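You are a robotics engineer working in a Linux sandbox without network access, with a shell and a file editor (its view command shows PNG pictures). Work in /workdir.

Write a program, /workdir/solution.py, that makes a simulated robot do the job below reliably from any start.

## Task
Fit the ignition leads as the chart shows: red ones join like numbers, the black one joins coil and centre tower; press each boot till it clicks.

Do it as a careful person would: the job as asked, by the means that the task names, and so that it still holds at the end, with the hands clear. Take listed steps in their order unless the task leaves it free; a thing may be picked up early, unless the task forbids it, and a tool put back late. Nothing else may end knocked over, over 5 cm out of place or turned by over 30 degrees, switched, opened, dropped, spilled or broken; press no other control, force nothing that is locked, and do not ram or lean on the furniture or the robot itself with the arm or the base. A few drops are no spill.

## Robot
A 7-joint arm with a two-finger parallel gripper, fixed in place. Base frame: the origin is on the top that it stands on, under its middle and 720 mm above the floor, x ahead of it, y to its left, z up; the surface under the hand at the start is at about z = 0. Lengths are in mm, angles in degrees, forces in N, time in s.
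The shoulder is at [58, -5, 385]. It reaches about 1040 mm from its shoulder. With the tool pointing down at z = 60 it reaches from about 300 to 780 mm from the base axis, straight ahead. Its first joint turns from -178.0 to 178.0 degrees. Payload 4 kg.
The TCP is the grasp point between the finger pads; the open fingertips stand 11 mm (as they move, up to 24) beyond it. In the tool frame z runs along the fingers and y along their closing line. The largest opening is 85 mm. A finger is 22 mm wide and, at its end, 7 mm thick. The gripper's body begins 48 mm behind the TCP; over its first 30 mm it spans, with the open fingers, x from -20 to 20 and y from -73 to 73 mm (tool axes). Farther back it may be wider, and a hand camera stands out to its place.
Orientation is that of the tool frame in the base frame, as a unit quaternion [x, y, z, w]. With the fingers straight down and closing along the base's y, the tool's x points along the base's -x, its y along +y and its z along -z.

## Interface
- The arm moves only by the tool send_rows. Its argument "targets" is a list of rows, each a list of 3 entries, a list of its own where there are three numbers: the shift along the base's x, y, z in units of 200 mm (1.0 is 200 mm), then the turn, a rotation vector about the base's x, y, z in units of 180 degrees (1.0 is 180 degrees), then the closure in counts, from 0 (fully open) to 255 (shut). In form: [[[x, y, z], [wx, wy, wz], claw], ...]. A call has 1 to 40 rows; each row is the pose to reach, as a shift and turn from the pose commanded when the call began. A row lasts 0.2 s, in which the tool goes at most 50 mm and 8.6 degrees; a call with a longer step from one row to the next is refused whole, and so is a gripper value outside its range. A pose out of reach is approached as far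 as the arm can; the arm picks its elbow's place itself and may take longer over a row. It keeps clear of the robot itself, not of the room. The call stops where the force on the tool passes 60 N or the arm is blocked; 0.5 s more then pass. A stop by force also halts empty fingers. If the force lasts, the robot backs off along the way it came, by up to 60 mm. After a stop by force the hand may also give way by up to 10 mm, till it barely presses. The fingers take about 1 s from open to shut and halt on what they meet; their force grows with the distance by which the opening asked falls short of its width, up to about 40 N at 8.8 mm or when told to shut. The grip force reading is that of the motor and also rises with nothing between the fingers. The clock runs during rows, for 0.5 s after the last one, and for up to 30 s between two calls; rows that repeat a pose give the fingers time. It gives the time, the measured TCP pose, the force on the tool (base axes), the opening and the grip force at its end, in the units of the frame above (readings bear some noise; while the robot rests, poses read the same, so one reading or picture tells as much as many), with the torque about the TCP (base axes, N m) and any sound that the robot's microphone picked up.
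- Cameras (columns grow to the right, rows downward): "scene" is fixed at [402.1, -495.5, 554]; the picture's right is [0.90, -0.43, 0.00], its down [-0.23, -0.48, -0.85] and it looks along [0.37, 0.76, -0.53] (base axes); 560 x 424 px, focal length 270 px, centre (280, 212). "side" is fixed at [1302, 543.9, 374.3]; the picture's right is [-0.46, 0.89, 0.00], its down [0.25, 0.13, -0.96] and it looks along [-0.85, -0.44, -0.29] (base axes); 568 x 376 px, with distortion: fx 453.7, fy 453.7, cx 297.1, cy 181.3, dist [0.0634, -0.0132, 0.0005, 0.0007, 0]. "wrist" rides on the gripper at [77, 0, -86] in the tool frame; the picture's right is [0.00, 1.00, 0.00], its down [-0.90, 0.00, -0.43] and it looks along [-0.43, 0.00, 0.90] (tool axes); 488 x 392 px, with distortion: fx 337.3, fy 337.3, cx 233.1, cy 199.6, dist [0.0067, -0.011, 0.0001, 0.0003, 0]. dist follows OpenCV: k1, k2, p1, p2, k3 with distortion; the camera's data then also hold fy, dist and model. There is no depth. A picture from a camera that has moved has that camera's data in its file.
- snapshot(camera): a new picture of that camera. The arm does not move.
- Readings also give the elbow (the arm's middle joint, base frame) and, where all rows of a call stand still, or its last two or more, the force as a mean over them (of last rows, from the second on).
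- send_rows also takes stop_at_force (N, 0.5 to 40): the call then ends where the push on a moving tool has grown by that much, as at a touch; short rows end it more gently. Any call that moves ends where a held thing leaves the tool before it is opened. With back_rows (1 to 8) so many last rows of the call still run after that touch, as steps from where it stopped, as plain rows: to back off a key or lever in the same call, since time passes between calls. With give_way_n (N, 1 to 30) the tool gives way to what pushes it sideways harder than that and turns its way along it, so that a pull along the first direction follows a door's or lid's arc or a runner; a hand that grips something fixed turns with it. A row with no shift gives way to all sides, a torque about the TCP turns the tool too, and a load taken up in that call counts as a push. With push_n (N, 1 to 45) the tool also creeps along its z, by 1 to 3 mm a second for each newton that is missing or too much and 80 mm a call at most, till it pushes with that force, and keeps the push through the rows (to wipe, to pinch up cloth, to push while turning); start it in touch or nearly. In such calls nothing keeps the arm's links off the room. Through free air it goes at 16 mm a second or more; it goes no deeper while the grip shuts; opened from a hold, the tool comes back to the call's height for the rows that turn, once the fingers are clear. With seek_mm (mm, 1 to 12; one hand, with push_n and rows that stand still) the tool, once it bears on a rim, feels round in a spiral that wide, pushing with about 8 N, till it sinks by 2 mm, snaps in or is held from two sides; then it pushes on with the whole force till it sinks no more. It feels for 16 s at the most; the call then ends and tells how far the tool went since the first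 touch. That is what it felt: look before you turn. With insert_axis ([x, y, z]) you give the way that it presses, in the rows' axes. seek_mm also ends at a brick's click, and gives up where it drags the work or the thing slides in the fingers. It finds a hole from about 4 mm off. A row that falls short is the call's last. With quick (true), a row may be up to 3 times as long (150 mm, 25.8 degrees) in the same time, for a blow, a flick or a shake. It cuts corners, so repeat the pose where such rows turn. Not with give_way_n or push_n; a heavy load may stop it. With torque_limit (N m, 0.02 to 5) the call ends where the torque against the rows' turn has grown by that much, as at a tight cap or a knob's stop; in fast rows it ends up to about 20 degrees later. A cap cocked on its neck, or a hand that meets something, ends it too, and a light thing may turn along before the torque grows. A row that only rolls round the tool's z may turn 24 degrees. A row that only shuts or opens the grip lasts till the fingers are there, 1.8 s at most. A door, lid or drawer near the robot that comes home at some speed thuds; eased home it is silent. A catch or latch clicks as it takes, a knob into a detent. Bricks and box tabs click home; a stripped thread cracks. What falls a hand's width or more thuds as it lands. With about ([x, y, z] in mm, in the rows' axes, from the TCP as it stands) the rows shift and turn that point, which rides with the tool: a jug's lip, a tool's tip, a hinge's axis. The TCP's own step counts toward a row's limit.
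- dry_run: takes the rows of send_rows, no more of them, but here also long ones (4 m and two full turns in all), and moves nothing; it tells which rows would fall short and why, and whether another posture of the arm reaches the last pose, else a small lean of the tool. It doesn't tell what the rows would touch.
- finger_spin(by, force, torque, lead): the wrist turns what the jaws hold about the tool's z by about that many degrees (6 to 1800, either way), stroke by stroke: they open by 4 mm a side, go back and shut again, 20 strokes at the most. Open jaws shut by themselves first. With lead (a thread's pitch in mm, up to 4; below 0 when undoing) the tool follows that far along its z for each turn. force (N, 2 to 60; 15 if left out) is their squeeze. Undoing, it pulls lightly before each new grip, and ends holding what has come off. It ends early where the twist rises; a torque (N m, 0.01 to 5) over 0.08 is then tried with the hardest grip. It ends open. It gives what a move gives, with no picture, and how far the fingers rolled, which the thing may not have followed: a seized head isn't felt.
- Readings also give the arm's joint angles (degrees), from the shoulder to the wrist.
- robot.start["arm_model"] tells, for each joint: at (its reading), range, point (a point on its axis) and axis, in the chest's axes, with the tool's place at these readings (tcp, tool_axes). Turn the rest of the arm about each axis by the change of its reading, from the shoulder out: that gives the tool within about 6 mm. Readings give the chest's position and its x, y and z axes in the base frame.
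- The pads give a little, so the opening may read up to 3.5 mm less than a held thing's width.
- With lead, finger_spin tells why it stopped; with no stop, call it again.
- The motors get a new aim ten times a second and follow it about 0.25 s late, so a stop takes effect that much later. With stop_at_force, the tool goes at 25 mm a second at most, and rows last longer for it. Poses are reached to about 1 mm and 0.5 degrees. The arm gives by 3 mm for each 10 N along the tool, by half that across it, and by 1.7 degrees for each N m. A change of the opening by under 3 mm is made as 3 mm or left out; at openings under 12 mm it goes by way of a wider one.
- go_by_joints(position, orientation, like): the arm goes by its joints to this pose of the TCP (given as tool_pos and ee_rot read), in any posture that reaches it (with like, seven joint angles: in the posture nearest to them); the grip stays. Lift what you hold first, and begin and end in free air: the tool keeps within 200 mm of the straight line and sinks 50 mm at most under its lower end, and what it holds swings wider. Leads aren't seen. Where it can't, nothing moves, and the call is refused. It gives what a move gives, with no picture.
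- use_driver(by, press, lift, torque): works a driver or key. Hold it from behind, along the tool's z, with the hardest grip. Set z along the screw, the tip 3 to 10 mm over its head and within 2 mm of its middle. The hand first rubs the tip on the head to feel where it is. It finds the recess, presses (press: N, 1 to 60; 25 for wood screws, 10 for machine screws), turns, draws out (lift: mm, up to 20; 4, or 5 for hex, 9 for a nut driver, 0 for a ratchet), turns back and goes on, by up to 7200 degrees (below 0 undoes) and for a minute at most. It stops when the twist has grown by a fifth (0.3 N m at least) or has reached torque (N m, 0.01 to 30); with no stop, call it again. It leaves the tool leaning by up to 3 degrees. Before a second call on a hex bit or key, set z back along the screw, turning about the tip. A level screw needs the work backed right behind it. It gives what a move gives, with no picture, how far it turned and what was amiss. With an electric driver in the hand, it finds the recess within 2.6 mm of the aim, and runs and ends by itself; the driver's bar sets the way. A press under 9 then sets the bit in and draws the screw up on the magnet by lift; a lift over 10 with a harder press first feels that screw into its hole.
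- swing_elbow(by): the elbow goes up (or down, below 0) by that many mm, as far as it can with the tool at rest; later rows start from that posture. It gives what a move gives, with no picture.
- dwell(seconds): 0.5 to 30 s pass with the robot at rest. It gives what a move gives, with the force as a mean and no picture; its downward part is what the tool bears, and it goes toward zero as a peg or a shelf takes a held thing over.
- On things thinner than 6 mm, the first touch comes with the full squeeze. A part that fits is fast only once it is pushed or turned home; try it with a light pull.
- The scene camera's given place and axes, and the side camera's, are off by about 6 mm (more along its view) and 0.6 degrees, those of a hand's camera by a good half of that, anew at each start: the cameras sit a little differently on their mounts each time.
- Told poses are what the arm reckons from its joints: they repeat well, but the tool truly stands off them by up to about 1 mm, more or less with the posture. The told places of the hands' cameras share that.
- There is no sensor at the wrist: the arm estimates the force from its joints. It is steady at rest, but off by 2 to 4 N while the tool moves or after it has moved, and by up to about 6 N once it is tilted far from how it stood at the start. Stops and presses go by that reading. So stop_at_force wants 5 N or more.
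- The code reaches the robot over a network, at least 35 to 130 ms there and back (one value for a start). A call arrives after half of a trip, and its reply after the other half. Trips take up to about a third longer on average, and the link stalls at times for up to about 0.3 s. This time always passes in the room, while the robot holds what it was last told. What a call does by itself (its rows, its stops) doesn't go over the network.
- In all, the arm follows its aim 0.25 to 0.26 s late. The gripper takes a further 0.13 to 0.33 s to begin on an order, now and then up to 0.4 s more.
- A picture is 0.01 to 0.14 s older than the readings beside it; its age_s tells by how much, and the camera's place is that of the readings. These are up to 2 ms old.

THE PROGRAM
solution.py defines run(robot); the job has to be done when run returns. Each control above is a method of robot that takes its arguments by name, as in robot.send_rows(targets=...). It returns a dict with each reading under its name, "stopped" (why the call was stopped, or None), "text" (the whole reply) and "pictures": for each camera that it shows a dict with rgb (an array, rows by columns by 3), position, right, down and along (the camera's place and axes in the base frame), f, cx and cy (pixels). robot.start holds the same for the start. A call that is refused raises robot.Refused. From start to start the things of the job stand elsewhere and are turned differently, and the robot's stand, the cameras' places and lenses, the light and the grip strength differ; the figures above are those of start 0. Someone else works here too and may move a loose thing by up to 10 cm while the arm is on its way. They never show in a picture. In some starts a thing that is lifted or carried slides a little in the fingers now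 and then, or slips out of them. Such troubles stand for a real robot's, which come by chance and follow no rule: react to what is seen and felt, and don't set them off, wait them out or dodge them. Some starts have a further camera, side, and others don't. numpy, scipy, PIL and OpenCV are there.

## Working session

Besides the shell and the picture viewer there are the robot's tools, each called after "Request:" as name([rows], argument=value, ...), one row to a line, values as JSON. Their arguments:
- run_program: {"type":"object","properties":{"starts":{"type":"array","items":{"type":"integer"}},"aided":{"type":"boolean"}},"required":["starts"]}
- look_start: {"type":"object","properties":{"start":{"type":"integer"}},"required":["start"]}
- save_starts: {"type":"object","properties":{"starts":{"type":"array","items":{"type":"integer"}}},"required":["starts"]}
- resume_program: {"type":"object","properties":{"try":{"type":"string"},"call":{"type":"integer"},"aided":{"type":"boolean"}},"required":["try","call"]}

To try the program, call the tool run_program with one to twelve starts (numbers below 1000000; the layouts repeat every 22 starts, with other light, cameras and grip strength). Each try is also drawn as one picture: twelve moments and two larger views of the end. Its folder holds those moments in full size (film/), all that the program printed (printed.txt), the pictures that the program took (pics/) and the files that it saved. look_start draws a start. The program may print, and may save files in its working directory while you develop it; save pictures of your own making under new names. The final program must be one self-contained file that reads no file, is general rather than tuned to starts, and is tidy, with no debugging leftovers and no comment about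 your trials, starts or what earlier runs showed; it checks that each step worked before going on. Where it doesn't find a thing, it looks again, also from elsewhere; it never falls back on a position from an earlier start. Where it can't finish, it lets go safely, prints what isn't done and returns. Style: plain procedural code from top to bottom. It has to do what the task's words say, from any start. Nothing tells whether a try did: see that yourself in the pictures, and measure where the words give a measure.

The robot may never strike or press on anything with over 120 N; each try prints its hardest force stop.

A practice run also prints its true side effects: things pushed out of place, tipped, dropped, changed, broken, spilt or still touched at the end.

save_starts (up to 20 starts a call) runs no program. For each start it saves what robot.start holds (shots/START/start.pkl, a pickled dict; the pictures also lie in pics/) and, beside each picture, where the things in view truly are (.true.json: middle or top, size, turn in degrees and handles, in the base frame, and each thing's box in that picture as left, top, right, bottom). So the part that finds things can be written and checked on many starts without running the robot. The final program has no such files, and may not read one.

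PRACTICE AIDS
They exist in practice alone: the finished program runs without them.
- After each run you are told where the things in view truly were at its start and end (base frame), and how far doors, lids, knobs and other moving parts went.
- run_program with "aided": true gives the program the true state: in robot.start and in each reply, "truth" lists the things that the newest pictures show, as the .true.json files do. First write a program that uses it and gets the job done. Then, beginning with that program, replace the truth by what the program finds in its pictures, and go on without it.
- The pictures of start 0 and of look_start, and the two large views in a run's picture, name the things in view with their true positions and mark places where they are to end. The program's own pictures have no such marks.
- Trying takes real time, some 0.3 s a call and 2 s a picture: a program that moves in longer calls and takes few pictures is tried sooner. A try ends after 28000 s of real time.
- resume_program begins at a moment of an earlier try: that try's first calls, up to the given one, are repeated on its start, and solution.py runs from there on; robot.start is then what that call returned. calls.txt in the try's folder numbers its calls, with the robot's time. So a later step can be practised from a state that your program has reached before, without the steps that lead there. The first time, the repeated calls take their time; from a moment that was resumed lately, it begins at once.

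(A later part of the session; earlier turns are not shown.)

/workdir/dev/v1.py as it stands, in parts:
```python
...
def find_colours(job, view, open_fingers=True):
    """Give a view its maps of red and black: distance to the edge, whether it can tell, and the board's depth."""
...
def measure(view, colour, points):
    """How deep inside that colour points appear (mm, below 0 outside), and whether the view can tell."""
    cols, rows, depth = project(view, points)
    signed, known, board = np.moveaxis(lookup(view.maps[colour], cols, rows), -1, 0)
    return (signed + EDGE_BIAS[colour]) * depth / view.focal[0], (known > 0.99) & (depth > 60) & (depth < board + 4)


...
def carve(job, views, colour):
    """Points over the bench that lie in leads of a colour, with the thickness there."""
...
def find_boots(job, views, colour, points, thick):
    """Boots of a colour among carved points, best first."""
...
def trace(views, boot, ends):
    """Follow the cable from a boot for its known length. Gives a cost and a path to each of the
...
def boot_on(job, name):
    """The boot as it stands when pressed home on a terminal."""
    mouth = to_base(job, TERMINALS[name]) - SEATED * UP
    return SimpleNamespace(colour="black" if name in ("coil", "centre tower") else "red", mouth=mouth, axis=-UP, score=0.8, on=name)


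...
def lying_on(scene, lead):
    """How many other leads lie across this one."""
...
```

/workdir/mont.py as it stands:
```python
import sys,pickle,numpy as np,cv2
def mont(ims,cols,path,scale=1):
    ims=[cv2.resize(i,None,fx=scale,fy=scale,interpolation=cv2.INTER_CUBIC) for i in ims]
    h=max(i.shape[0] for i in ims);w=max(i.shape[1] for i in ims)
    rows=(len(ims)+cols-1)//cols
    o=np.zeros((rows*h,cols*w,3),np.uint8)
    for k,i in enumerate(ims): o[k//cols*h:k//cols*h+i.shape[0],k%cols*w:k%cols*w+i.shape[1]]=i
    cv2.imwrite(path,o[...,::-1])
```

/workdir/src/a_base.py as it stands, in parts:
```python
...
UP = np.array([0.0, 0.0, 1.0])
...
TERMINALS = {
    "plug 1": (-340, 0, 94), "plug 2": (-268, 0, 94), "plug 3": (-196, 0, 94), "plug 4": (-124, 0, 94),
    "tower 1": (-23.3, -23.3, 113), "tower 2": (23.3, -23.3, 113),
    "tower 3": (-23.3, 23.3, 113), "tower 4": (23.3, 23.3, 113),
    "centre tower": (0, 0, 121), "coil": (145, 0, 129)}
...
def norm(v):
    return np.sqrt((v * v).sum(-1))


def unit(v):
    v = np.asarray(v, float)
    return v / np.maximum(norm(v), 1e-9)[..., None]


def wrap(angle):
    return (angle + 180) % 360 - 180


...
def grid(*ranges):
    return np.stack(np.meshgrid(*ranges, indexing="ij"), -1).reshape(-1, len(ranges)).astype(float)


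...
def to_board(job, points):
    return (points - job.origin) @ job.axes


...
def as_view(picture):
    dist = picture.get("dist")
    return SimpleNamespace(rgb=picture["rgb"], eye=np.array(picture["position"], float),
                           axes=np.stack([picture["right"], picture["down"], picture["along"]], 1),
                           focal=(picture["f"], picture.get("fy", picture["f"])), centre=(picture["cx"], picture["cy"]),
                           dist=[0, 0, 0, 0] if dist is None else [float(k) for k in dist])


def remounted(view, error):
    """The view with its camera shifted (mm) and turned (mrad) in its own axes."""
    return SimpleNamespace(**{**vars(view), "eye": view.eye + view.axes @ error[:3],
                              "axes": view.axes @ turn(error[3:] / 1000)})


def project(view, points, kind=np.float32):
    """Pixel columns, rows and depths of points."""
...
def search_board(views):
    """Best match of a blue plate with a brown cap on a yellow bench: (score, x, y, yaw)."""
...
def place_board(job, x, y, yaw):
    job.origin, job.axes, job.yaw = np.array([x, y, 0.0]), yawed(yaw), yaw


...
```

```bash
cd /workdir; cat dev/lib.py dev/show.py; grep -h see_held runs/01[23]*/dev.txt | grep -o "true-model centre.*" | awk '{gsub(/[\[\]]/," "); d=sqrt($3*$3+$4*$4+$5*$5); if (d>2.5) print}' | head -20; ls shots | tr '\n' ' '; python - <<'E'
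import json,glob
t=json.load(open(glob.glob('shots/1/pics/*scene.true.json')[0]))
print(type(t), t if not isinstance(t,list) else [ (x['name']) for x in t])
E
```

```text
import sys,glob,pickle,time
sys.path[:0]=['/workdir','/workdir/dev']
from mont import mont
for f in sorted(glob.glob('/workdir/src/[a-y]_*.py')): exec(compile(open(f).read(),f,'exec'))
np.set_printoptions(suppress=True,precision=1,linewidth=200)
import sys; sys.path[:0]=['dev','.']
from mont import *
L=pickle.load(open(sys.argv[1]+'/log.pkl','rb'))
ids=eval(sys.argv[2]) if len(sys.argv)>2 else range(len(L))
ims=[]
for k in ids:
    im=L[k]['rgb'].copy(); cv2.putText(im,str(k),(4,18),0,.6,(255,255,255),2); ims.append(im)
mont(ims,int(sys.argv[3]) if len(sys.argv)>3 else 4,'m.png',float(sys.argv[4]) if len(sys.argv)>4 else .85)
true-model centre  2.6 0.3 1.   tilt 1
true-model centre  1.7 0.2 2.   tilt 1
true-model centre  1.2 1.  2.1  tilt 1
true-model centre  -2.2  0.2 -4.6  tilt 37
true-model centre  -1.4  0.2 -4.6  tilt 9
true-model centre   2.3 -0.5  1.7  tilt 2
true-model centre  -2.  -0.4  1.8  tilt 50
0 1 10 100 101 102 103 104 105 106 107 108 109 11 110 111 112 113 114 115 116 117 118 119 12 120 121 122 123 124 125 126 127 128 129 13 130 131 132 133 134 135 136 137 138 139 14 15 16 17 18 19 2 20 21 22 23 3 4 44 45 5 6 7 8 9 <class 'dict'> {'time_s': 0.0, 'things': [{'name': 'red ignition lead', 'centre': [556.0, -132.0, 4.0], 'corners': [[393.0, 30.0, 8.0], [393.0, 30.0, 8.0], [718.0, -295.0, 8.0], [718.0, -295.0, 8.0]], 'top_z': 9.0, 'box': [199, 231, 259, 296]}, {'name': 'red lead boot', 'centre': [734.0, -311.0, 8.0], 'size': [18.0, 18.0, 50.0], 'yaw': -135.0, 'tilt': 90, 'foot_top_z': [-3.0, 20.0], 'box': [193, 225, 200, 233]}, {'name': 'red lead boot', 'centre': [378.0, 46.0, 8.0], 'size':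 [18.0, 18.0, 50.0], 'yaw': -135.0, 'tilt': 90, 'foot_top_z': [-3.0, 20.0], 'box': [257, 295, 271, 309]}, {'name': 'red ignition lead', 'centre': [592.0, -225.0, 4.0], 'corners': [[427.0, -64.0, 8.0], [427.0, -64.0, 8.0], [756.0, -386.0, 8.0], [756.0, -386.0, 8.0]], 'top_z': 9.0, 'box': [200, 220, 255, 275]}, {'name': 'red lead boot', 'centre': [771.0, -401.0, 8.0], 'size': [18.0, 18.0, 50.0], 'yaw': -134.0, 'tilt': 90, 'foot_top_z': [-3.0, 20.0]}, {'name': 'red lead boot', 'centre': [411.0, -49.0, 8.0], 'size': [18.0, 18.0, 50.0], 'yaw': -134.0, 'tilt': 90, 'foot_top_z': [-3.0, 20.0], 'box': [254, 273, 266, 285]}, {'name': 'red ignition lead', 'centre': [463.0, -135.0, 4.0], 'corners': [[303.0, 30.0, 8.0], [303.0, 30.0, 8.0], [622.0, -301.0, 8.0], [622.0, -301.0, 8.0]], 'top_z': 9.0, 'box': [222, 233, 290, 300]}, {'name': 'red lead boot', 'centre': [638.0, -317.0, 8.0], 'size': [18.0, 18.0, 50.0], 'yaw': -136.0, 'tilt': 90, 'foot_top_z': [-3.0, 20.0], 'box': [216, 226, 224, 234]}, {'name': 'red lead boot', 'centre': [288.0, 46.0, 8.0], 'size': [18.0, 18.0, 50.0], 'yaw': -136.0, 'tilt': 90, 'foot_top_z': [-3.0, 20.0], 'box': [289, 299, 304, 314]}, {'name': 'red ignition lead', 'centre': [526.0, -256.0, 4.0], 'corners': [[365.0, -91.0, 8.0], [365.0, -91.0, 8.0], [686.0, -421.0, 8.0], [686.0, -421.0, 8.0]], 'top_z': 9.0, 'box': [218, 218, 276, 271]}, {'name': 'red lead boot', 'centre': [701.0, -437.0, 8.0], 'size': [18.0, 18.0, 50.0], 'yaw': -136.0, 'tilt': 90, 'foot_top_z': [-3.0, 20.0]}, {'name': 'red lead boot', 'centre': [350.0, -75.0, 8.0], 'size': [18.0, 18.0, 50.0], 'yaw': -136.0, 'tilt': 90, 'foot_top_z': [-3.0, 20.0], 'box': [275, 270, 288, 282]}, {'name': 'black ignition lead', 'centre': [368.0, -162.0, 5.0], 'corners': [[273.0, -67.0, 8.0], [273.0, -67.0, 8.0],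 [464.0, -258.0, 8.0], [464.0, -258.0, 8.0]], 'top_z': 9.0, 'box': [259, 242, 305, 280]}, {'name': 'black lead boot', 'centre': [480.0, -273.0, 8.0], 'size': [18.0, 18.0, 50.0], 'yaw': -135.0, 'tilt': 90, 'foot_top_z': [-3.0, 20.0], 'box': [251, 235, 260, 244]}, {'name': 'black lead boot', 'centre': [257.0, -52.0, 8.0], 'size': [18.0, 18.0, 50.0], 'yaw': -135.0, 'tilt': 90, 'foot_top_z': [-3.0, 20.0], 'box': [304, 278, 318, 291]}, {'name': 'lead chart', 'centre': [261.0, -522.0, 133.0], 'size': [420.0, 193.0, 265.0], 'yaw': 136.0, 'tilt': 0, 'foot_top_z': [0.0, 265.0], 'box': [274, 149, 374, 245]}]}
```

```bash
cd /workdir; python dev/show.py 013_start4 "52 53 54 55 61 62" 3 1 || python dev/show.py runs/013_start4 "52 53 54 55 61 62" 3 1
```

```text
Traceback (most recent call last):
  File "/workdir/dev/show.py", line 3, in <module>
    L=pickle.load(open(sys.argv[1]+'/log.pkl','rb'))
                  ~~~~^^^^^^^^^^^^^^^^^^^^^^^^^^^^^
FileNotFoundError: [Errno 2] No such file or directory: '013_start4/log.pkl'
Traceback (most recent call last):
  File "/workdir/dev/show.py", line 4, in <module>
    ids=eval(sys.argv[2]) if len(sys.argv)>2 else range(len(L))
        ~~~~^^^^^^^^^^^^^
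  File "<string>", line 1
    52 53 54 55 61 62
       ^^
SyntaxError: invalid syntax
```

View /workdir/m.png

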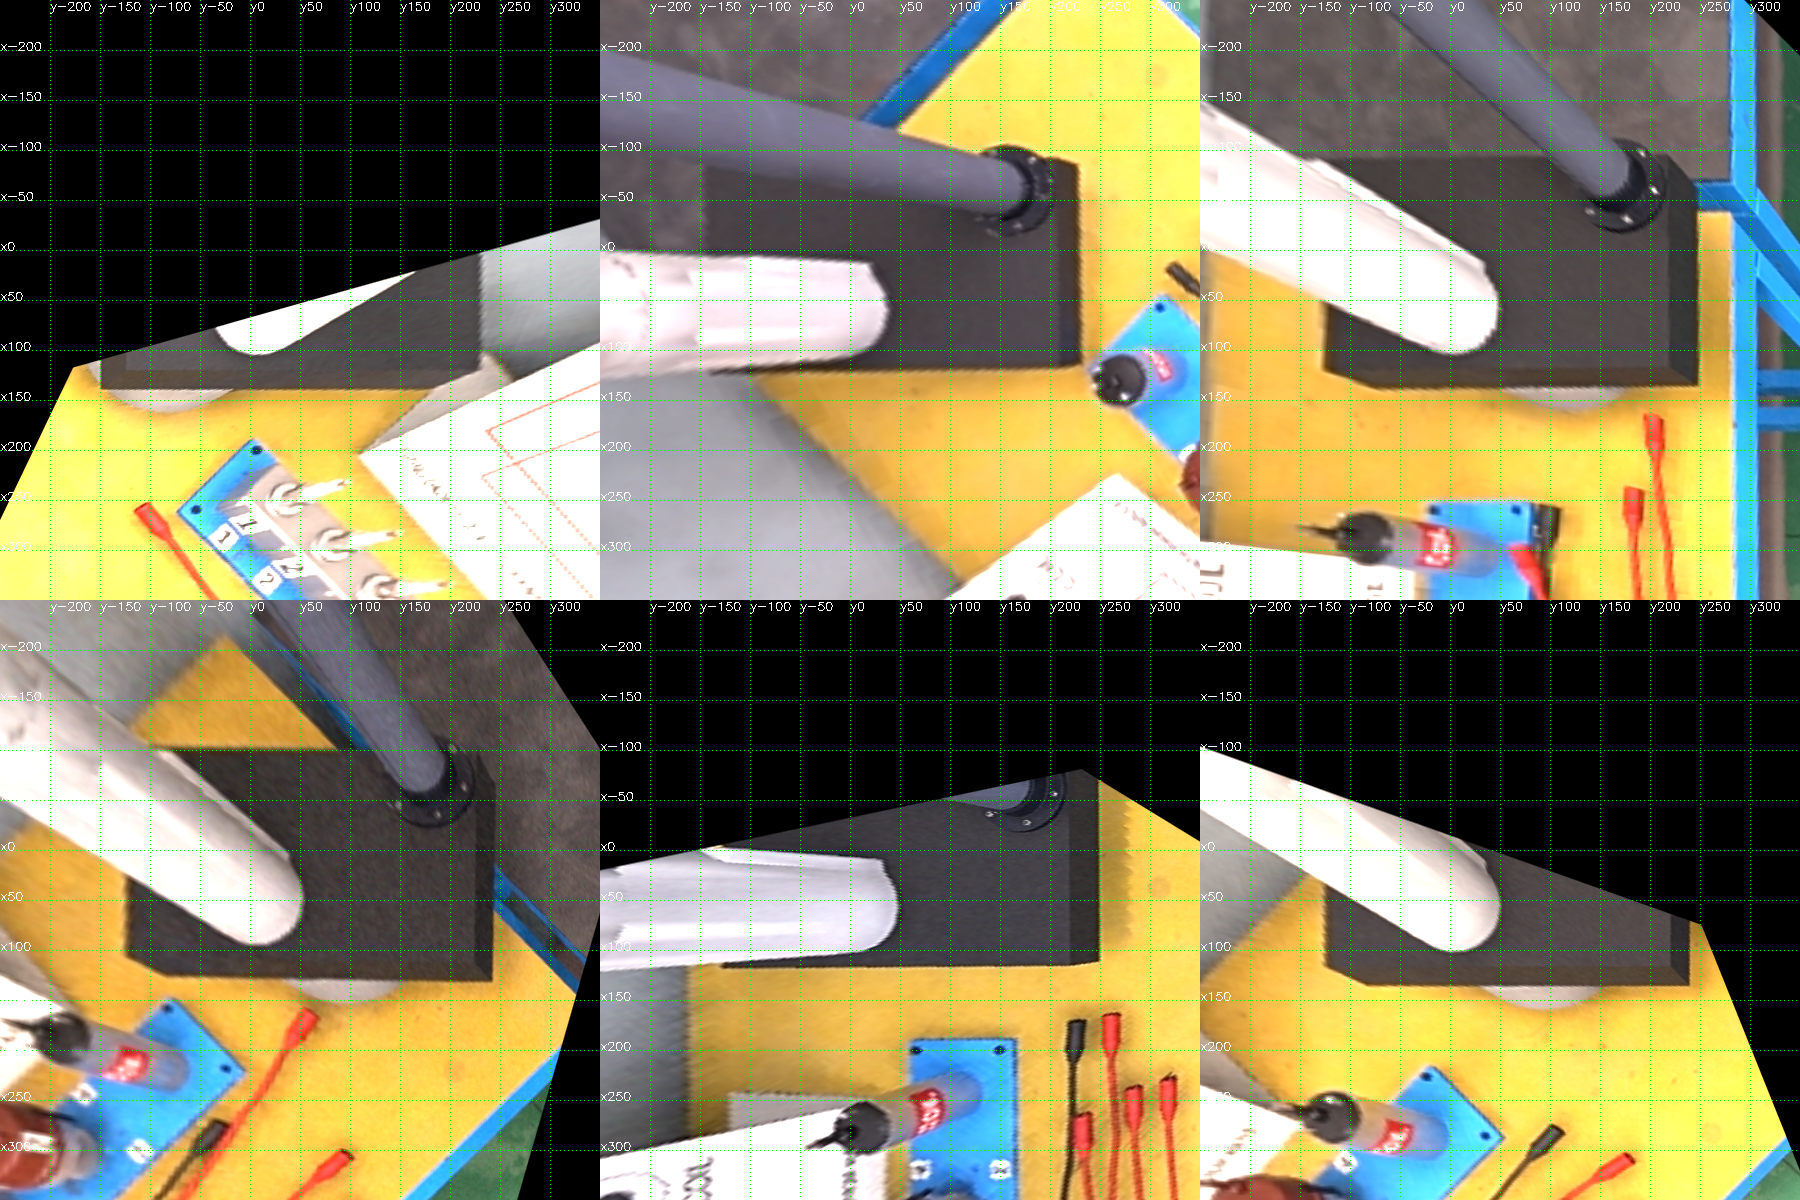

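```bash
cd /workdir; python dev/show.py runs/013_start4 "[52,53,54,55,61,62]" 3 1; cat > dev/layouts.py <<'E'
from lib import *
import json
for s in range(22):
    st=pickle.load(open(f'shots/{s}/start.pkl','rb'))
    views=[as_view(p) for p in st['pictures'].values()]
    sc,x,y,yaw=search_board(views)
    job=SimpleNamespace(); place_board(job,x,y,yaw)
    T={}
    for f in glob.glob(f'shots/{s}/pics/*.true.json'):
        for t in json.load(open(f))['things']: T[(t['name'],tuple(t['centre']))]=t
    bl=sorted(to_board(job,np.array(t['centre']))[:2].round().astype(int).tolist() for t in T.values() if t['name']=='black lead boot')
    rd=sorted(to_board(job,np.array(t['centre']))[:2].round().astype(int).tolist() for t in T.values() if t['name']=='red lead boot')
    ch=[(to_board(job,np.array(t['centre']))[:2].round(),round(wrap(t['yaw']-yaw))) for t in T.values() if t['name']=='lead chart']
    print(s,'yaw',yaw,'arm',to_board(job,np.array([60,0,0]))[:2].round(),'blk',bl,'chart',ch,'red',' '.join('%d,%d'%tuple(r) for r in rd))
E
python dev/layouts.py
```

```text
0 yaw 45 arm [-532.   57.] blk [[-144, -92], [168, -117]] chart [] red -415,-88 -375,-225 -285,-261 -240,-171 87,-131 129,-214 218,-243 264,-145
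1 yaw 135 arm [385.   0.] blk [[-105, -104], [209, -103]] chart [(array([-127.,  227.]), 1)] red -402,-219 -378,-144 -312,-257 -248,-185 102,-214 127,-152 192,-257 256,-194
2 yaw 135 arm [385.   0.] blk [[-120, -102], [194, -97]] chart [(array([-86., 208.]), 1)] red -409,-112 -385,-113 -339,-262 -264,-131 95,-132 98,-214 165,-257 238,-152
3 yaw 45 arm [-532.   57.] blk [[-146, -100], [168, -92]] chart [] red -408,-146 -385,-175 -279,-259 -246,-245 91,-83 119,-205 204,-136 257,-259
4 yaw 135 arm [396.  45.] blk [[-72, -99], [241, -124]] chart [(array([-109.,  211.]), -6)] red -478,-134 -407,-107 -289,-218 -281,-269 10,-243 96,-140 208,-211 223,-255
5 yaw 45 arm [-532.   57.] blk [[-146, -105], [168, -122]] chart [(array([ 16., 234.]), -1)] red -448,-176 -366,-310 -283,-178 -250,-84 54,-134 120,-212 208,-242 221,-187
6 yaw 45 arm [-537.   62.] blk [[-115, -95], [199, -89]] chart [(array([ 16., 228.]), 6)] red -453,-147 -412,-233 -276,-250 -205,-157 51,-120 91,-203 226,-205 298,-117
7 yaw 135 arm [385.   0.] blk [[-127, -103], [187, -92]] chart [] red -394,-148 -359,-192 -286,-175 -209,-262 110,-129 128,-149 211,-254 286,-213
8 yaw 135 arm [385. -45.] blk [[-150, -89], [164, -93]] chart [] red -433,-219 -385,-158 -299,-260 -216,-169 71,-217 120,-153 204,-243 288,-164
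9 yaw 225 arm [390. 141.] blk [[-113, -102], [201, -88]] chart [(array([-112.,  203.]), 6)] red -387,-165 -375,-238 -306,-185 -272,-267 116,-133 127,-199 197,-150 232,-256
10 yaw 45 arm [-526.   51.] blk [[-145, -104], [170, -100]] chart [(array([-45., 214.]), 5)] red -457,-78 -381,-83 -276,-248 -235,-192 28,-208 112,-185 227,-224 261,-108
11 yaw 45 arm [-537.   51.] blk [[-138, -117], [175, -93]] chart [(array([-74., 177.]), 1)] red -437,-147 -382,-209 -264,-185 -239,-264 66,-143 122,-204 239,-157 263,-223
12 yaw 180 arm [376. -96.] blk [[-126, -35], [185, -78]] chart [] red -465,-69 -340,-202 -300,-171 -213,-251 36,-124 136,-64 204,-179 289,-205
13 yaw 180 arm [376.   0.] blk [[-100, -102], [213, -133]] chart [(array([-61., 204.]), -3)] red -403,-159 -371,-203 -361,-243 -284,-169 101,-143 133,-203 143,-244 221,-176
14 yaw 45 arm [-532.   57.] blk [[-132, -96], [183, -95]] chart [(array([ 24., 221.]), -7)] red -412,-187 -396,-105 -310,-243 -277,-163 91,-177 107,-129 194,-212 227,-141
15 yaw 45 arm [-526.   51.] blk [[-141, -103], [170, -143]] chart [(array([-71., 192.]), 4)] red -443,-122 -287,-245 -284,-127 -167,-269 54,-207 216,-219 216,-165 272,-45
16 yaw 45 arm [-532.   57.] blk [[-136, -100], [179, -93]] chart [(array([ 11., 191.]), 0)] red -418,-108 -369,-231 -292,-250 -288,-174 86,-129 134,-221 212,-245 216,-169
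17 yaw 135 arm [385.  57.] blk [[-77, -107], [238, -100]] chart [] red -428,-255 -337,-168 -272,-220 -223,-110 71,-184 167,-171 229,-229 274,-180
18 yaw 135 arm [396.  57.] blk [[-138, -97], [176, -86]] chart [(array([-129.,  191.]), -1)] red -395,-216 -354,-153 -312,-258 -260,-102 108,-203 144,-95 192,-252 240,-158
19 yaw 135 arm [379. -51.] blk [[-199, -104], [116, -96]] chart [(array([-102.,  221.]), -2)] red -442,-199 -349,-270 -293,-112 -208,-185 62,-224 156,-273 197,-223 285,-78
20 yaw 135 arm [379. 107.] blk [[-134, -87], [180, -115]] chart [] red -498,-182 -433,-133 -334,-241 -112,-361 -6,-262 71,-131 167,-192 259,-146
21 yaw 45 arm [-532.  -45.] blk [[-113, -98], [200, -112]] chart [] red -417,-98 -412,-247 -282,-95 -266,-184 86,-133 91,-221 201,-233 237,-170
```

View /workdir/m.png

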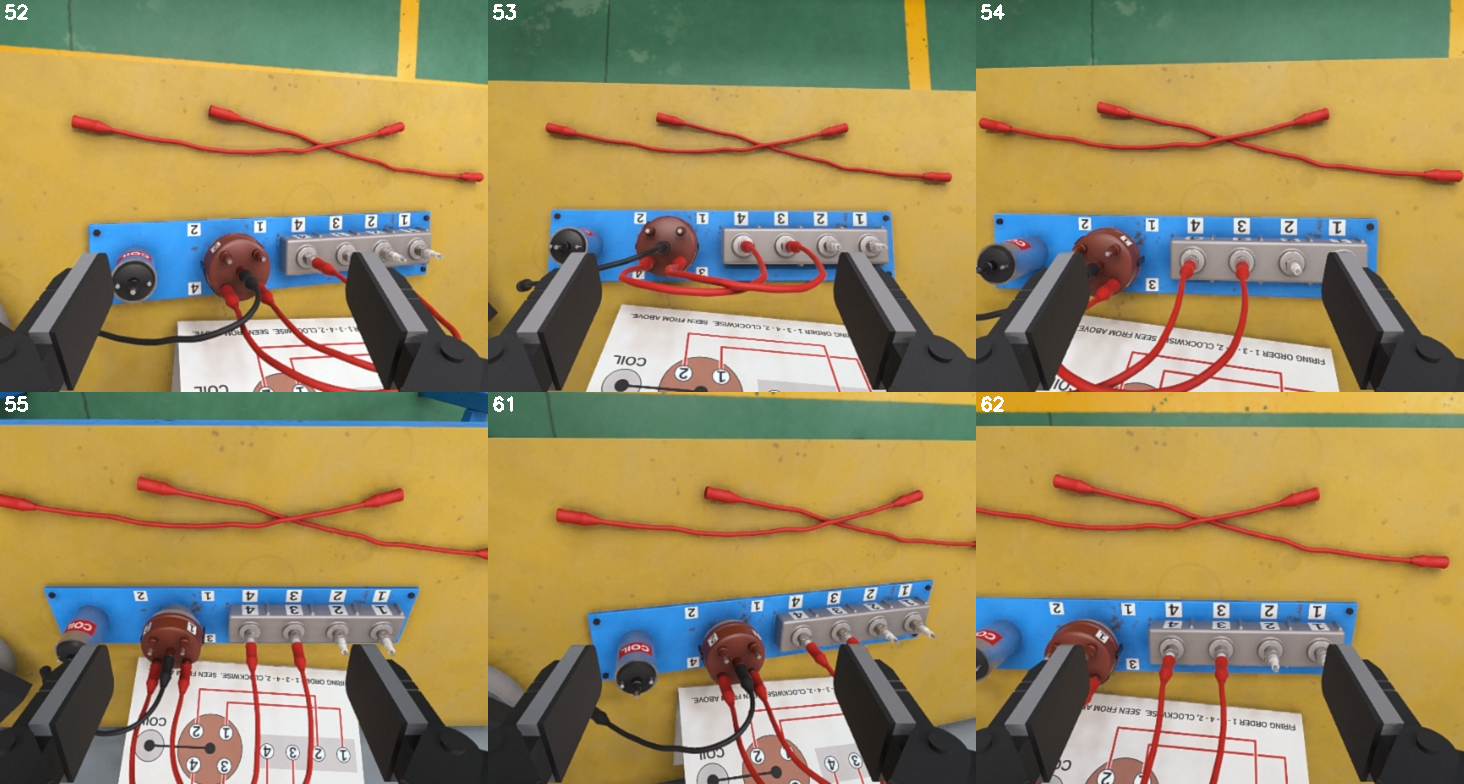

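```bash
cd /workdir; cat > dev/t11.py <<'E'
from lib import *
for run in ['012_start0','012_start9']+['013_start%d'%s for s in (1,3,4,5,7,8,11)]:
    L=pickle.load(open(f'runs/{run}/log.pkl','rb')); J,S=pickle.load(open(f'runs/{run}/states.pkl','rb')); job=SimpleNamespace(**J)
    print(run,[l.strip()[22:100] for l in open(f'runs/{run}/dev.txt') if 'plan_fit' in l and ('centre' in l or 'coil' in l)][-3:])
    last=None; out=[]
    for k,p in enumerate(L):
        for t in p['truth'] or []:
            if t['name']=='black lead boot':
                c=to_board(job,np.array(t['centre']))
                if c[2]>50 and norm(c[:2])>100 and norm(c[:2]-(145,0))>20 and (last is None or norm(c-last)>4) and p['opening']>50:
                    out.append('t%d %s th%.0f tilt%d'%(p['t'],c.round(),np.degrees(np.arctan2(c[1],c[0])),t['tilt'])); last=c
    print('    ',' | '.join(out))
for run,cols in (('013_start3',None),):
    J,S=pickle.load(open(f'runs/{run}/states.pkl','rb')); job=SimpleNamespace(**J)
    for s in S:
        if s['kind']=='scene':
            for l in s['leads']:
                if l.ends[0].on:
                    c=to_board(job,l.cable)-np.r_[TERMINALS[l.ends[0].on][:2],0]
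                    print(l.colour,l.ends[0].on,' '.join('%d,%d'%(norm(p[:2]),p[2]) for p in c[::3]), '|', ' '.join('%d'%np.degrees(np.arctan2(p[1],p[0])) for p in c[6::6]))
E
python dev/t11.py; grep -h -B3 -A3 "4.6" runs/013_start{3,5,7,8}/dev.txt | grep -v "^   " | grep -e "see_held.*-4.6" -A3 -B3 | cut -c1-220
```

```text
012_start0 [', cpu 0.4] centre tower mouth [ 198. -124.    8.] slant 45 depth 6.5 open 30 h', ', cpu 0.3] coil mouth [-226.  -10.  112.] slant 45 depth 6.5 open 30 head 30 l']
     t302 [-209.  -10.  130.] th-177 tilt40
012_start9 [', cpu 0.4] centre tower mouth [222. -91.   8.] slant 55 depth 4.0 open 30 head', ', cpu 0.3] coil mouth [-234.   -5.  117.] slant 45 depth 6.5 open 30 head 60 l']
     t301 [-216.   -4.  136.] th-179 tilt41
013_start1 [', cpu 0.6] centre tower mouth [ 237. -100.    8.] slant 35 depth 4.0 open 23 h', ', cpu 0.6] centre tower mouth [-126. -101.    8.] slant 35 depth 4.0 open 23 h', ', cpu 0.3] coil mouth [120. -11. 103.] slant 45 depth 4.0 open 23 head 20 long']
     t415 [204. -34.  93.] th-10 tilt37
013_start3 [', cpu 0.5] centre tower mouth [197. -96.   8.] slant 35 depth 4.0 open 23 head', ', cpu 0.3] coil mouth [-223.  -23.   76.] slant 55 depth 6.5 open 30 head 40 l', ', cpu 0.4] coil mouth [-218.  -22.   65.] slant 55 depth 6.5 open 30 head 70 l']
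     t305 [-206.  -24.   97.] th-173 tilt39 | t320 [-206.  -18.   97.] th-175 tilt39 | t321 [-205.  -25.   97.] th-173 tilt39 | t339 [-202.  -23.   87.] th-174 tilt37
013_start4 [', cpu 0.4] coil mouth [125. -18.  96.] slant 55 depth 4.0 open 30 head 0 long ', ', cpu 0.3] coil mouth [121. -15.  97.] slant 45 depth 4.0 open 23 head 20 long', ', cpu 0.3] coil mouth [119. -11.  99.] slant 35 depth 4.0 open 30 head 120 lon']
     t302 [203.  56.  91.] th15 tilt36
013_start5 [', cpu 0.5] centre tower mouth [ 196. -127.    8.] slant 35 depth 6.5 open 30 h', ', cpu 0.4] coil mouth [-225.  -10.  118.] slant 45 depth 6.5 open 30 head 30 l']
     t320 [-209.   -9.  136.] th-178 tilt40
013_start7 [', cpu 0.3] coil mouth [129. -25. 138.] slant 35 depth 4.0 open 30 head 80 long', ', cpu 0.3] coil mouth [132. -30. 144.] slant 35 depth 4.0 open 30 head 20 long', ', cpu 0.3] coil mouth [132.   5. 101.] slant 55 depth 4.0 open 23 head 80 long']
     t311 [209.  33.  89.] th9 tilt36
013_start8 [', cpu 0.6] centre tower mouth [-171.  -90.    8.] slant 35 depth 4.0 open 23 h', ', cpu 0.6] centre tower mouth [192. -96.   8.] slant 45 depth 4.0 open 23 head', ', cpu 0.2] coil mouth [-225.   -8.  107.] slant 55 depth 6.5 open 30 head 70 l']
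     t406 [-209.   -6.  126.] th-178 tilt36
013_start11 [', cpu 0.3] coil mouth [142. -25. 106.] slant 35 depth 4.0 open 30 head 50 long', ', cpu 0.3] coil mouth [156.  -6.  94.] slant 55 depth 6.5 open 30 head 60 long', ', cpu 0.3] coil mouth [139.  -1.  88.] slant 55 depth 4.0 open 30 head 80 long']
     t307 [201.  62.  89.] th17 tilt36 | t406 [209.   3.  90.] th1 tilt36 | t408 [208.  31.  90.] th8 tilt36 | t419 [194.  81.  89.] th23 tilt36
red tower 4 0,144 3,173 17,199 42,215 70,223 100,223 128,214 155,200 180,184 203,165 226,146 247,125 269,104 289,83 311,63 331,41 | -176 -164 -159 -158 -156 -155 -153
red plug 3 0,125 6,154 23,178 47,195 76,204 106,206 134,199 162,188 187,172 211,154 234,135 256,116 278,96 300,76 322,56 346,40 | -11 -15 -18 -19 -21 -24 -25
black centre tower 0,152 5,181 24,203 53,211 82,207 110,196 136,182 157,161 174,137 193,113 | 170 -179 -175 -174
black centre tower 0,152 5,181 24,203 53,211 82,204 109,192 134,175 154,153 172,129 188,104 | 174 -178 -176 -174
red tower 2 1,148 10,176 28,199 53,215 83,219 112,215 141,206 168,193 192,176 214,156 236,136 257,115 279,95 300,75 324,56 347,38 | -176 -175 -174 -171 -170 -168 -166
red plug 1 2,128 8,157 20,183 43,203 71,211 101,210 130,205 157,192 182,175 206,158 230,140 253,121 275,100 295,79 317,58 340,40 | 2 -5 -5 -7 -8 -9 -10
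 345.5 plan_fit [pic 62, cpu 0.4] coil mouth [-218.  -22.   65.] slant 55 depth 6.5 open 30 head 70 long 0 cost 34.5 [ 2.1 24.5  0.9  3.   6.1 39. ]
 354.3 look_closely [pic 65, cpu 0.3] True views 3 score 0.56 moved [ 2.2 -5.9 -0.2] err [-1.9 -2.3 -4.2] tilt 43 true 37
 360.8 take [pic 65, cpu 0.0] True w 17.9 miss [-0.5  0.   0.1] held [ 6.1  0.  35.3] 55.0
 360.8 see_held [pic 66, cpu 0.1] [6.37, 30.38, 60.74, 0.56, 0.26] w 17.9 true-model centre [-2.2  0.2 -4.6] tilt 37
 365.9 see_held [pic 67, cpu 0.1] [0.91, 32.92, 59.54, 0.61, -0.25] w 17.9 true-model centre [-1.4  0.2 -4.6] tilt 9
 383.5   ! None ['heard: snap'] [-1.1 -1.4 29.8] [ 31.2  66.3  19.   58.7 -58.7  71.  -59.2]
 383.5 press [pic 67, cpu 0.0] home 3.4:-1,0,1 6.1:-2,-1,2 9.1:1,-3,3 12.1:1,-3,5 15.2:1,-3,6 18.1:0,-3,7 18.5:-2,-4,12 19.0:-2,-5,15 19.8:-3,-5,21 20.4:-4,-5,25 21.4:-5,-5,29 23.1:-3,-6,31 26.2:-3,-2,31*
 395.4 go_home [pic 67, cpu 0.0] [ 16.  28.   1.  66.  -0.  85. -60.]
```

```bash
cd /workdir; python - <<'E'
import sys; sys.path[:0]=['dev']
from lib import *
ims=[]
for run,ids in (('013_start6',[11,12,13]),('013_start2',[47,48,49]),('013_start19',[54,55]),('013_start12',[17])):
    L=pickle.load(open(f'runs/{run}/log.pkl','rb'))
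    for k in ids:
        im=L[k]['rgb'].copy(); cv2.putText(im,run[4:]+' %d'%k,(4,18),0,.6,(255,255,255),2); ims.append(im)
mont(ims,3,'m.png',1)
E
tail -5 runs/013_start19/calls.txt | cut -c1-300; grep -n -B3 -A1 " 325\.[0-9]" runs/013_start19/calls.txt | cut -c1-400; ls runs/013_start19 runs/013_start19/film | head -40
```

```text
282 444.2 s snapshot
283 446.6 s send_rows
284 446.8 s snapshot
285 448.7 s send_rows
286 448.8 s snapshot
207-207 322.1 s snapshot
208-208 323.8 s send_rows
209-209 323.9 s snapshot
210:210 325.3 s send_rows
211-211 326.7 s send_rows
runs/013_start19:
calls.txt
dev.txt
film
film.png
log.pkl
pics
printed.txt
solution.py
states.pkl

runs/013_start19/film:
00_0s.png
01_24s.png
02_52s.png
03_73s.png
04_96s.png
05_124s.png
06_155s.png
07_201s.png
08_256s.png
09_305s.png
10_381s.png
11_449s.png
```

View /workdir/m.png

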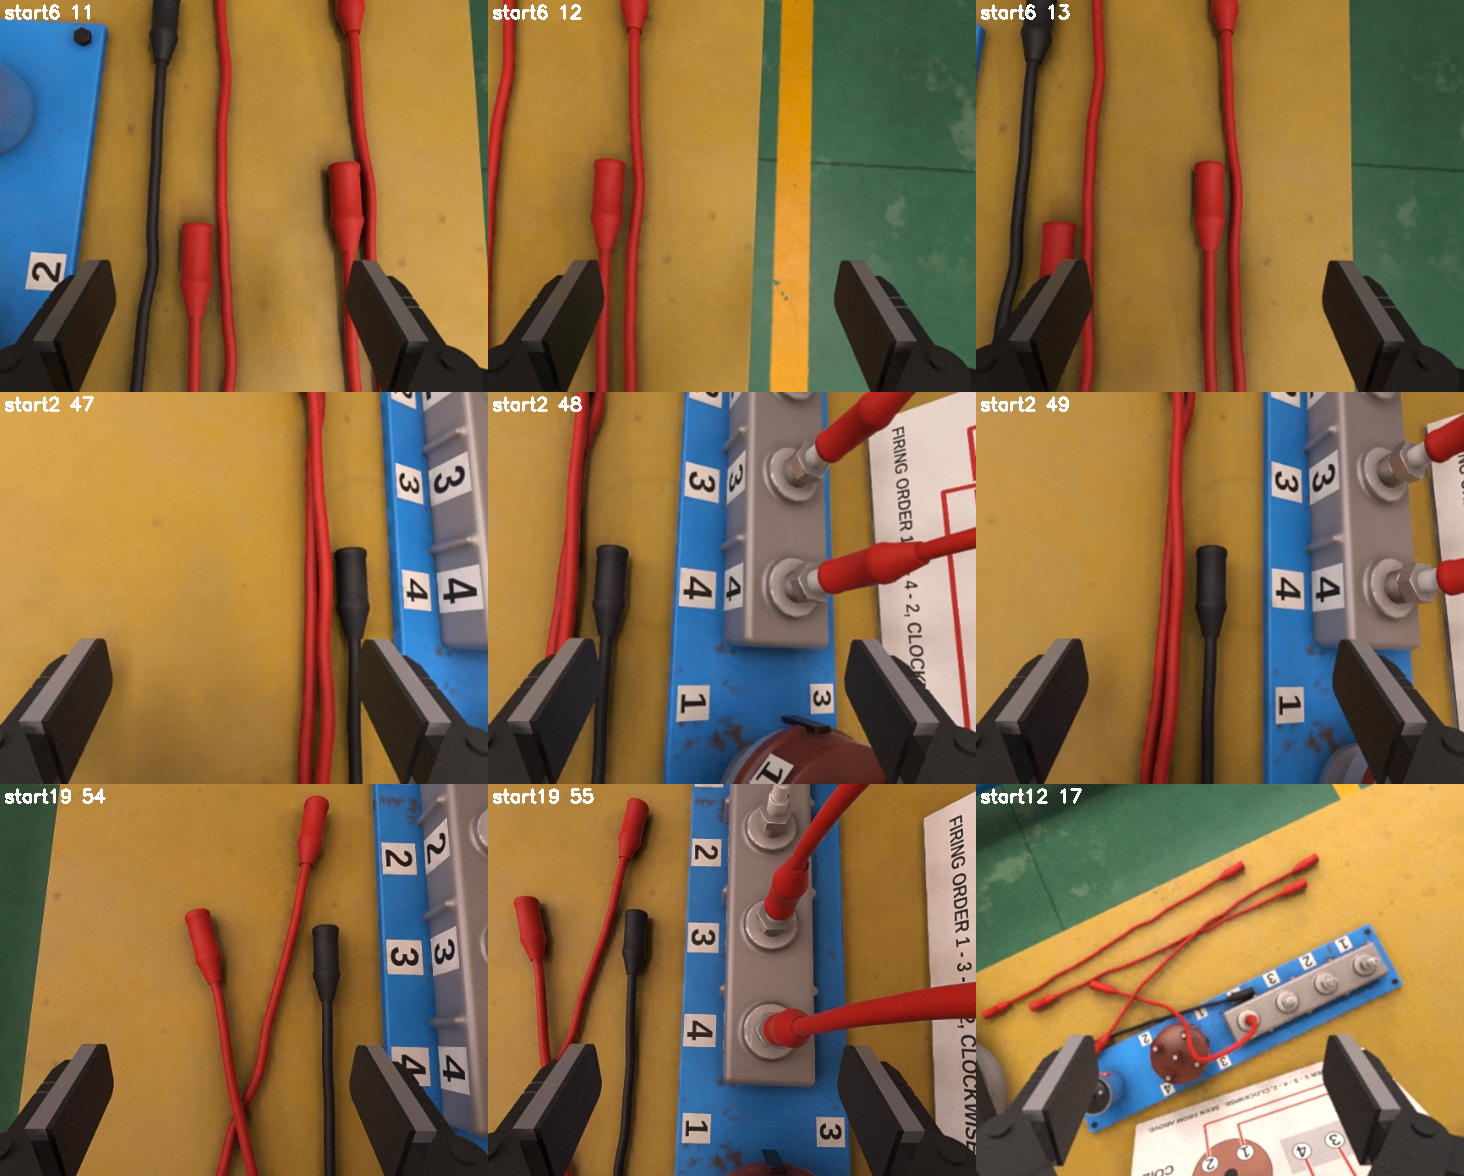

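```bash
cd /workdir; cat >> dev/lib.py <<'E'
def load(run):
    L=pickle.load(open(f'/workdir/runs/{run}/log.pkl','rb')); J,S=pickle.load(open(f'/workdir/runs/{run}/states.pkl','rb'))
    return SimpleNamespace(**J),L,S
def view_of(job,p):
    job.at,job.at_r,job.opening=p['P'],p['R'],p['opening']
    return find_colours(job,remounted(as_view(p),job.mount_error))
def views_of(job,L,s):
    job.fitted=set(s['fitted']); V=[view_of(job,p) for p in L[s['pic']-s['n']:s['pic']]]
    job.joints,job.p,job.r=s['joints'],s['p'],s['r']
    return V
E
cat > dev/t12.py <<'E'
from lib import *
def centred(views,colour,cable):
    side=unit(np.cross(np.gradient(cable,axis=0),UP)); a,z=grid(np.arange(-6,6.1,.75),np.arange(-10,10.1,1)).T
    pts=cable[:,None]+a[:,None]*side[:,None]+np.outer(z,UP)
    cost=0.002*(a*a+z*z)
    for v in views:
        ins,kn=measure(v,colour,pts); cost=cost+np.where(kn,np.minimum(np.maximum(4.5-ins,0)**2,16),1)
    return pts[np.arange(len(cable)),cost.argmin(1)]
ims=[]
for run,k in (('013_start12',0),('013_start4',4),('013_start2',4),('013_start19',4),('013_start10',0),('013_start2',0)):
    job,L,S=load(run); s=[x for x in S if x['kind']=='scene'][k]; V=views_of(job,L,s)
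    C=[centred(V,l.colour,l.cable) for l in s['leads']]
    for i in range(len(C)):
        for j in range(i):
            d=norm(C[i][:,None,:2]-C[j][None,:,:2]); a,b=np.unravel_index(d.argmin(),d.shape)
            if d.min()<7:
                x=C[i][a]; zs=[]
                for c,o in ((C[i],C[j]),(C[j],C[i])):
                    gap=norm(c[:,None,:2]-o[None,:,:2]).min(1); w=(gap>12)*np.exp(-(norm(c[:,:2]-x[:2])/70)**2)
                    zs.append((w*c[:,2]).sum()/w.sum())
                print(run,i,j,to_board(job,x).round(),np.round(zs,1),'old',round(lying_on(SimpleNamespace(leads=[s['leads'][i],s['leads'][j]]),s['leads'][j]),2),round(lying_on(SimpleNamespace(leads=[s['leads'][i],s['leads'][j]]),s['leads'][i]),2))
                v=V[3]; im=cv2.resize(v.rgb,None,fx=5,fy=5,interpolation=cv2.INTER_CUBIC)
                for n in (i,j):
                    for q in C[n][::4]:
                        if norm(q-x)>25:
                            c,r,_=project(v,q); cv2.putText(im,str(n),(int(c*5),int(r*5)-14),0,.5,(255,255,255),1)
                c,r,_=project(v,x); im=cv2.getRectSubPix(im,(480,200),(float(c*5),float(r*5))); cv2.putText(im,'%s %d:%.1f %d:%.1f'%(run[4:],i,zs[0],j,zs[1]),(4,16),0,.6,(0,0,0),2); ims.append(im)
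mont(ims,3,'m.png',1)
E
python dev/t12.py
```

```text
013_start12 2 0 [   4. -132.    4.] [ 4.1 14.3] old 0.0 1.0
013_start12 3 0 [-286. -180.    8.] [ 1.9 11.4] old 0.0 0.84
013_start12 4 0 [  77. -102.    8.] [10.6  1.4] old 0.0 1.0
013_start12 4 2 [   4. -134.    7.] [9.7 3.8] old 0.3 0.39
013_start12 4 3 [ -86. -177.   16.] [11.9  2. ] old 1.0 0.0
013_start4 1 0 [-161. -183.    3.] [3.2 8.7] old 0.0 1.0
013_start2 1 0 [-197. -123.    3.] [2.7 6.2] old 1.0 0.0
013_start19 1 0 [ -86. -157.    2.] [7.8 2.4] old 1.0 0.0
013_start10 2 1 [-141. -176.    4.] [2.9 9.1] old 0.0 1.0
013_start10 3 1 [ -16. -155.    2.] [6.2 4.1] old 1.0 0.0
013_start2 1 0 [-237. -123.    7.] [1.9 7. ] old 0.59 0.12
```

View /workdir/m.png

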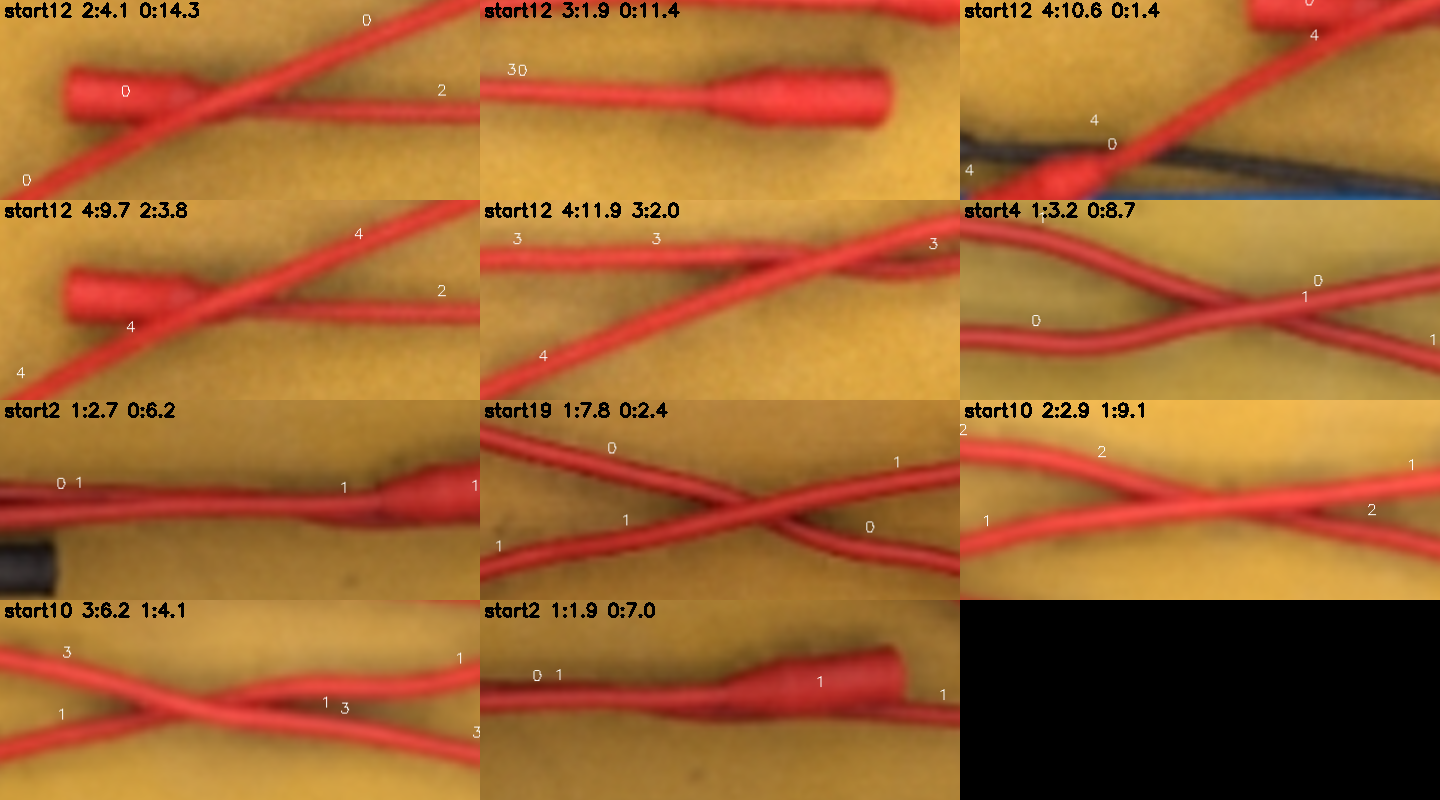

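```bash
cd /workdir; cp -r src dev/src_v1; cat > dev/t13.py <<'E'
from lib import *
job,L,S=load('013_start12'); SS=[x for x in S if x['kind']=='scene']
for s in SS[1:4]:
    V=views_of(job,L,s); pts,th=carve(job,V,'red'); B=find_boots(job,V,'red',pts,th)
    print([(round(b.score,2),to_board(job,b.mouth).round().tolist()) for b in B[:16]])
    tr=trace(V,boot_on(job,'plug 4'),B[:14]); print([round(t[0]) for t in tr]); print(to_board(job,tr[-1][1][-9:]).round().tolist())
print([(to_board(job,np.array(t['centre'])).round(),t['tilt'],t['yaw']) for t in L[17]['truth'] if t['name']=='red lead boot'])
E
python dev/t13.py
```

```text
[(np.float64(0.9), [310.0, -217.0, -2.0]), (np.float64(0.84), [223.0, -190.0, 8.0]), (np.float64(0.83), [-331.0, -180.0, 8.0]), (np.float64(0.82), [152.0, -63.0, 13.0]), (np.float64(0.75), [-371.0, -214.0, 8.0]), (np.float64(0.73), [104.0, -181.0, 8.0]), (np.float64(0.73), [-243.0, -263.0, 8.0]), (np.float64(0.68), [-125.0, 2.0, 76.0]), (np.float64(0.64), [264.0, -214.0, 22.0])]
[4529, 2737, 4644, 886, 6074, 1346, 4592, 1822, 5530, 65]
[[-4.0, 7.0, -32.0], [-1.0, 12.0, -40.0], [2.0, 18.0, -48.0], [5.0, 23.0, -55.0], [7.0, 28.0, -63.0], [10.0, 34.0, -71.0], [13.0, 39.0, -79.0], [16.0, 45.0, -87.0], [19.0, 50.0, -95.0]]
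[(np.float64(0.84), [309.0, -215.0, 8.0]), (np.float64(0.83), [152.0, -63.0, 13.0]), (np.float64(0.83), [223.0, -190.0, 8.0]), (np.float64(0.79), [-330.0, -180.0, 8.0]), (np.float64(0.74), [105.0, -181.0, 8.0]), (np.float64(0.73), [-371.0, -214.0, 8.0]), (np.float64(0.71), [-243.0, -263.0, 8.0]), (np.float64(0.68), [-124.0, 1.0, 77.0])]
[4803, 998, 2927, 5114, 1437, 6636, 4906, 1943, 98]
[[0.0, -1.0, -32.0], [3.0, 5.0, -39.0], [6.0, 11.0, -47.0], [8.0, 18.0, -54.0], [10.0, 25.0, -61.0], [12.0, 32.0, -67.0], [15.0, 40.0, -72.0], [17.0, 49.0, -78.0], [19.0, 57.0, -83.0]]
[(np.float64(0.9), [309.0, -216.0, 8.0]), (np.float64(0.85), [152.0, -63.0, 13.0]), (np.float64(0.84), [222.0, -190.0, 8.0]), (np.float64(0.81), [-331.0, -180.0, 8.0]), (np.float64(0.75), [-371.0, -214.0, 8.0]), (np.float64(0.75), [105.0, -181.0, 8.0]), (np.float64(0.73), [-243.0, -263.0, 8.0]), (np.float64(0.69), [294.0, -211.0, 19.0]), (np.float64(0.68), [-125.0, 2.0, 75.0]), (np.float64(0.64), [279.0, -217.0, 4.0])]
[4635, 936, 2815, 4670, 6085, 1384, 4619, 5870, 1840, 4698, 65]
[[-12.0, 9.0, -35.0], [-9.0, 15.0, -43.0], [-6.0, 20.0, -51.0], [-3.0, 26.0, -59.0], [-0.0, 31.0, -67.0], [2.0, 36.0, -74.0], [5.0, 42.0, -82.0], [8.0, 47.0, -90.0], [11.0, 53.0, -98.0]]
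[(array([-218., -261.,    8.]), 90, -85.0), (array([ 284., -214.,    8.]), 90, -88.0), (array([-345., -213.,    9.]), 91, 92.0), (array([131., -73.,  17.]), 90, -62.0), (array([-305., -181.,    8.]), 90, -91.0), (array([ 199., -189.,    8.]), 90, -90.0), (array([-123.,    0.,  100.]), 0, -78.0), (array([  87., -164.,    9.]), 90, -130.0)]
```

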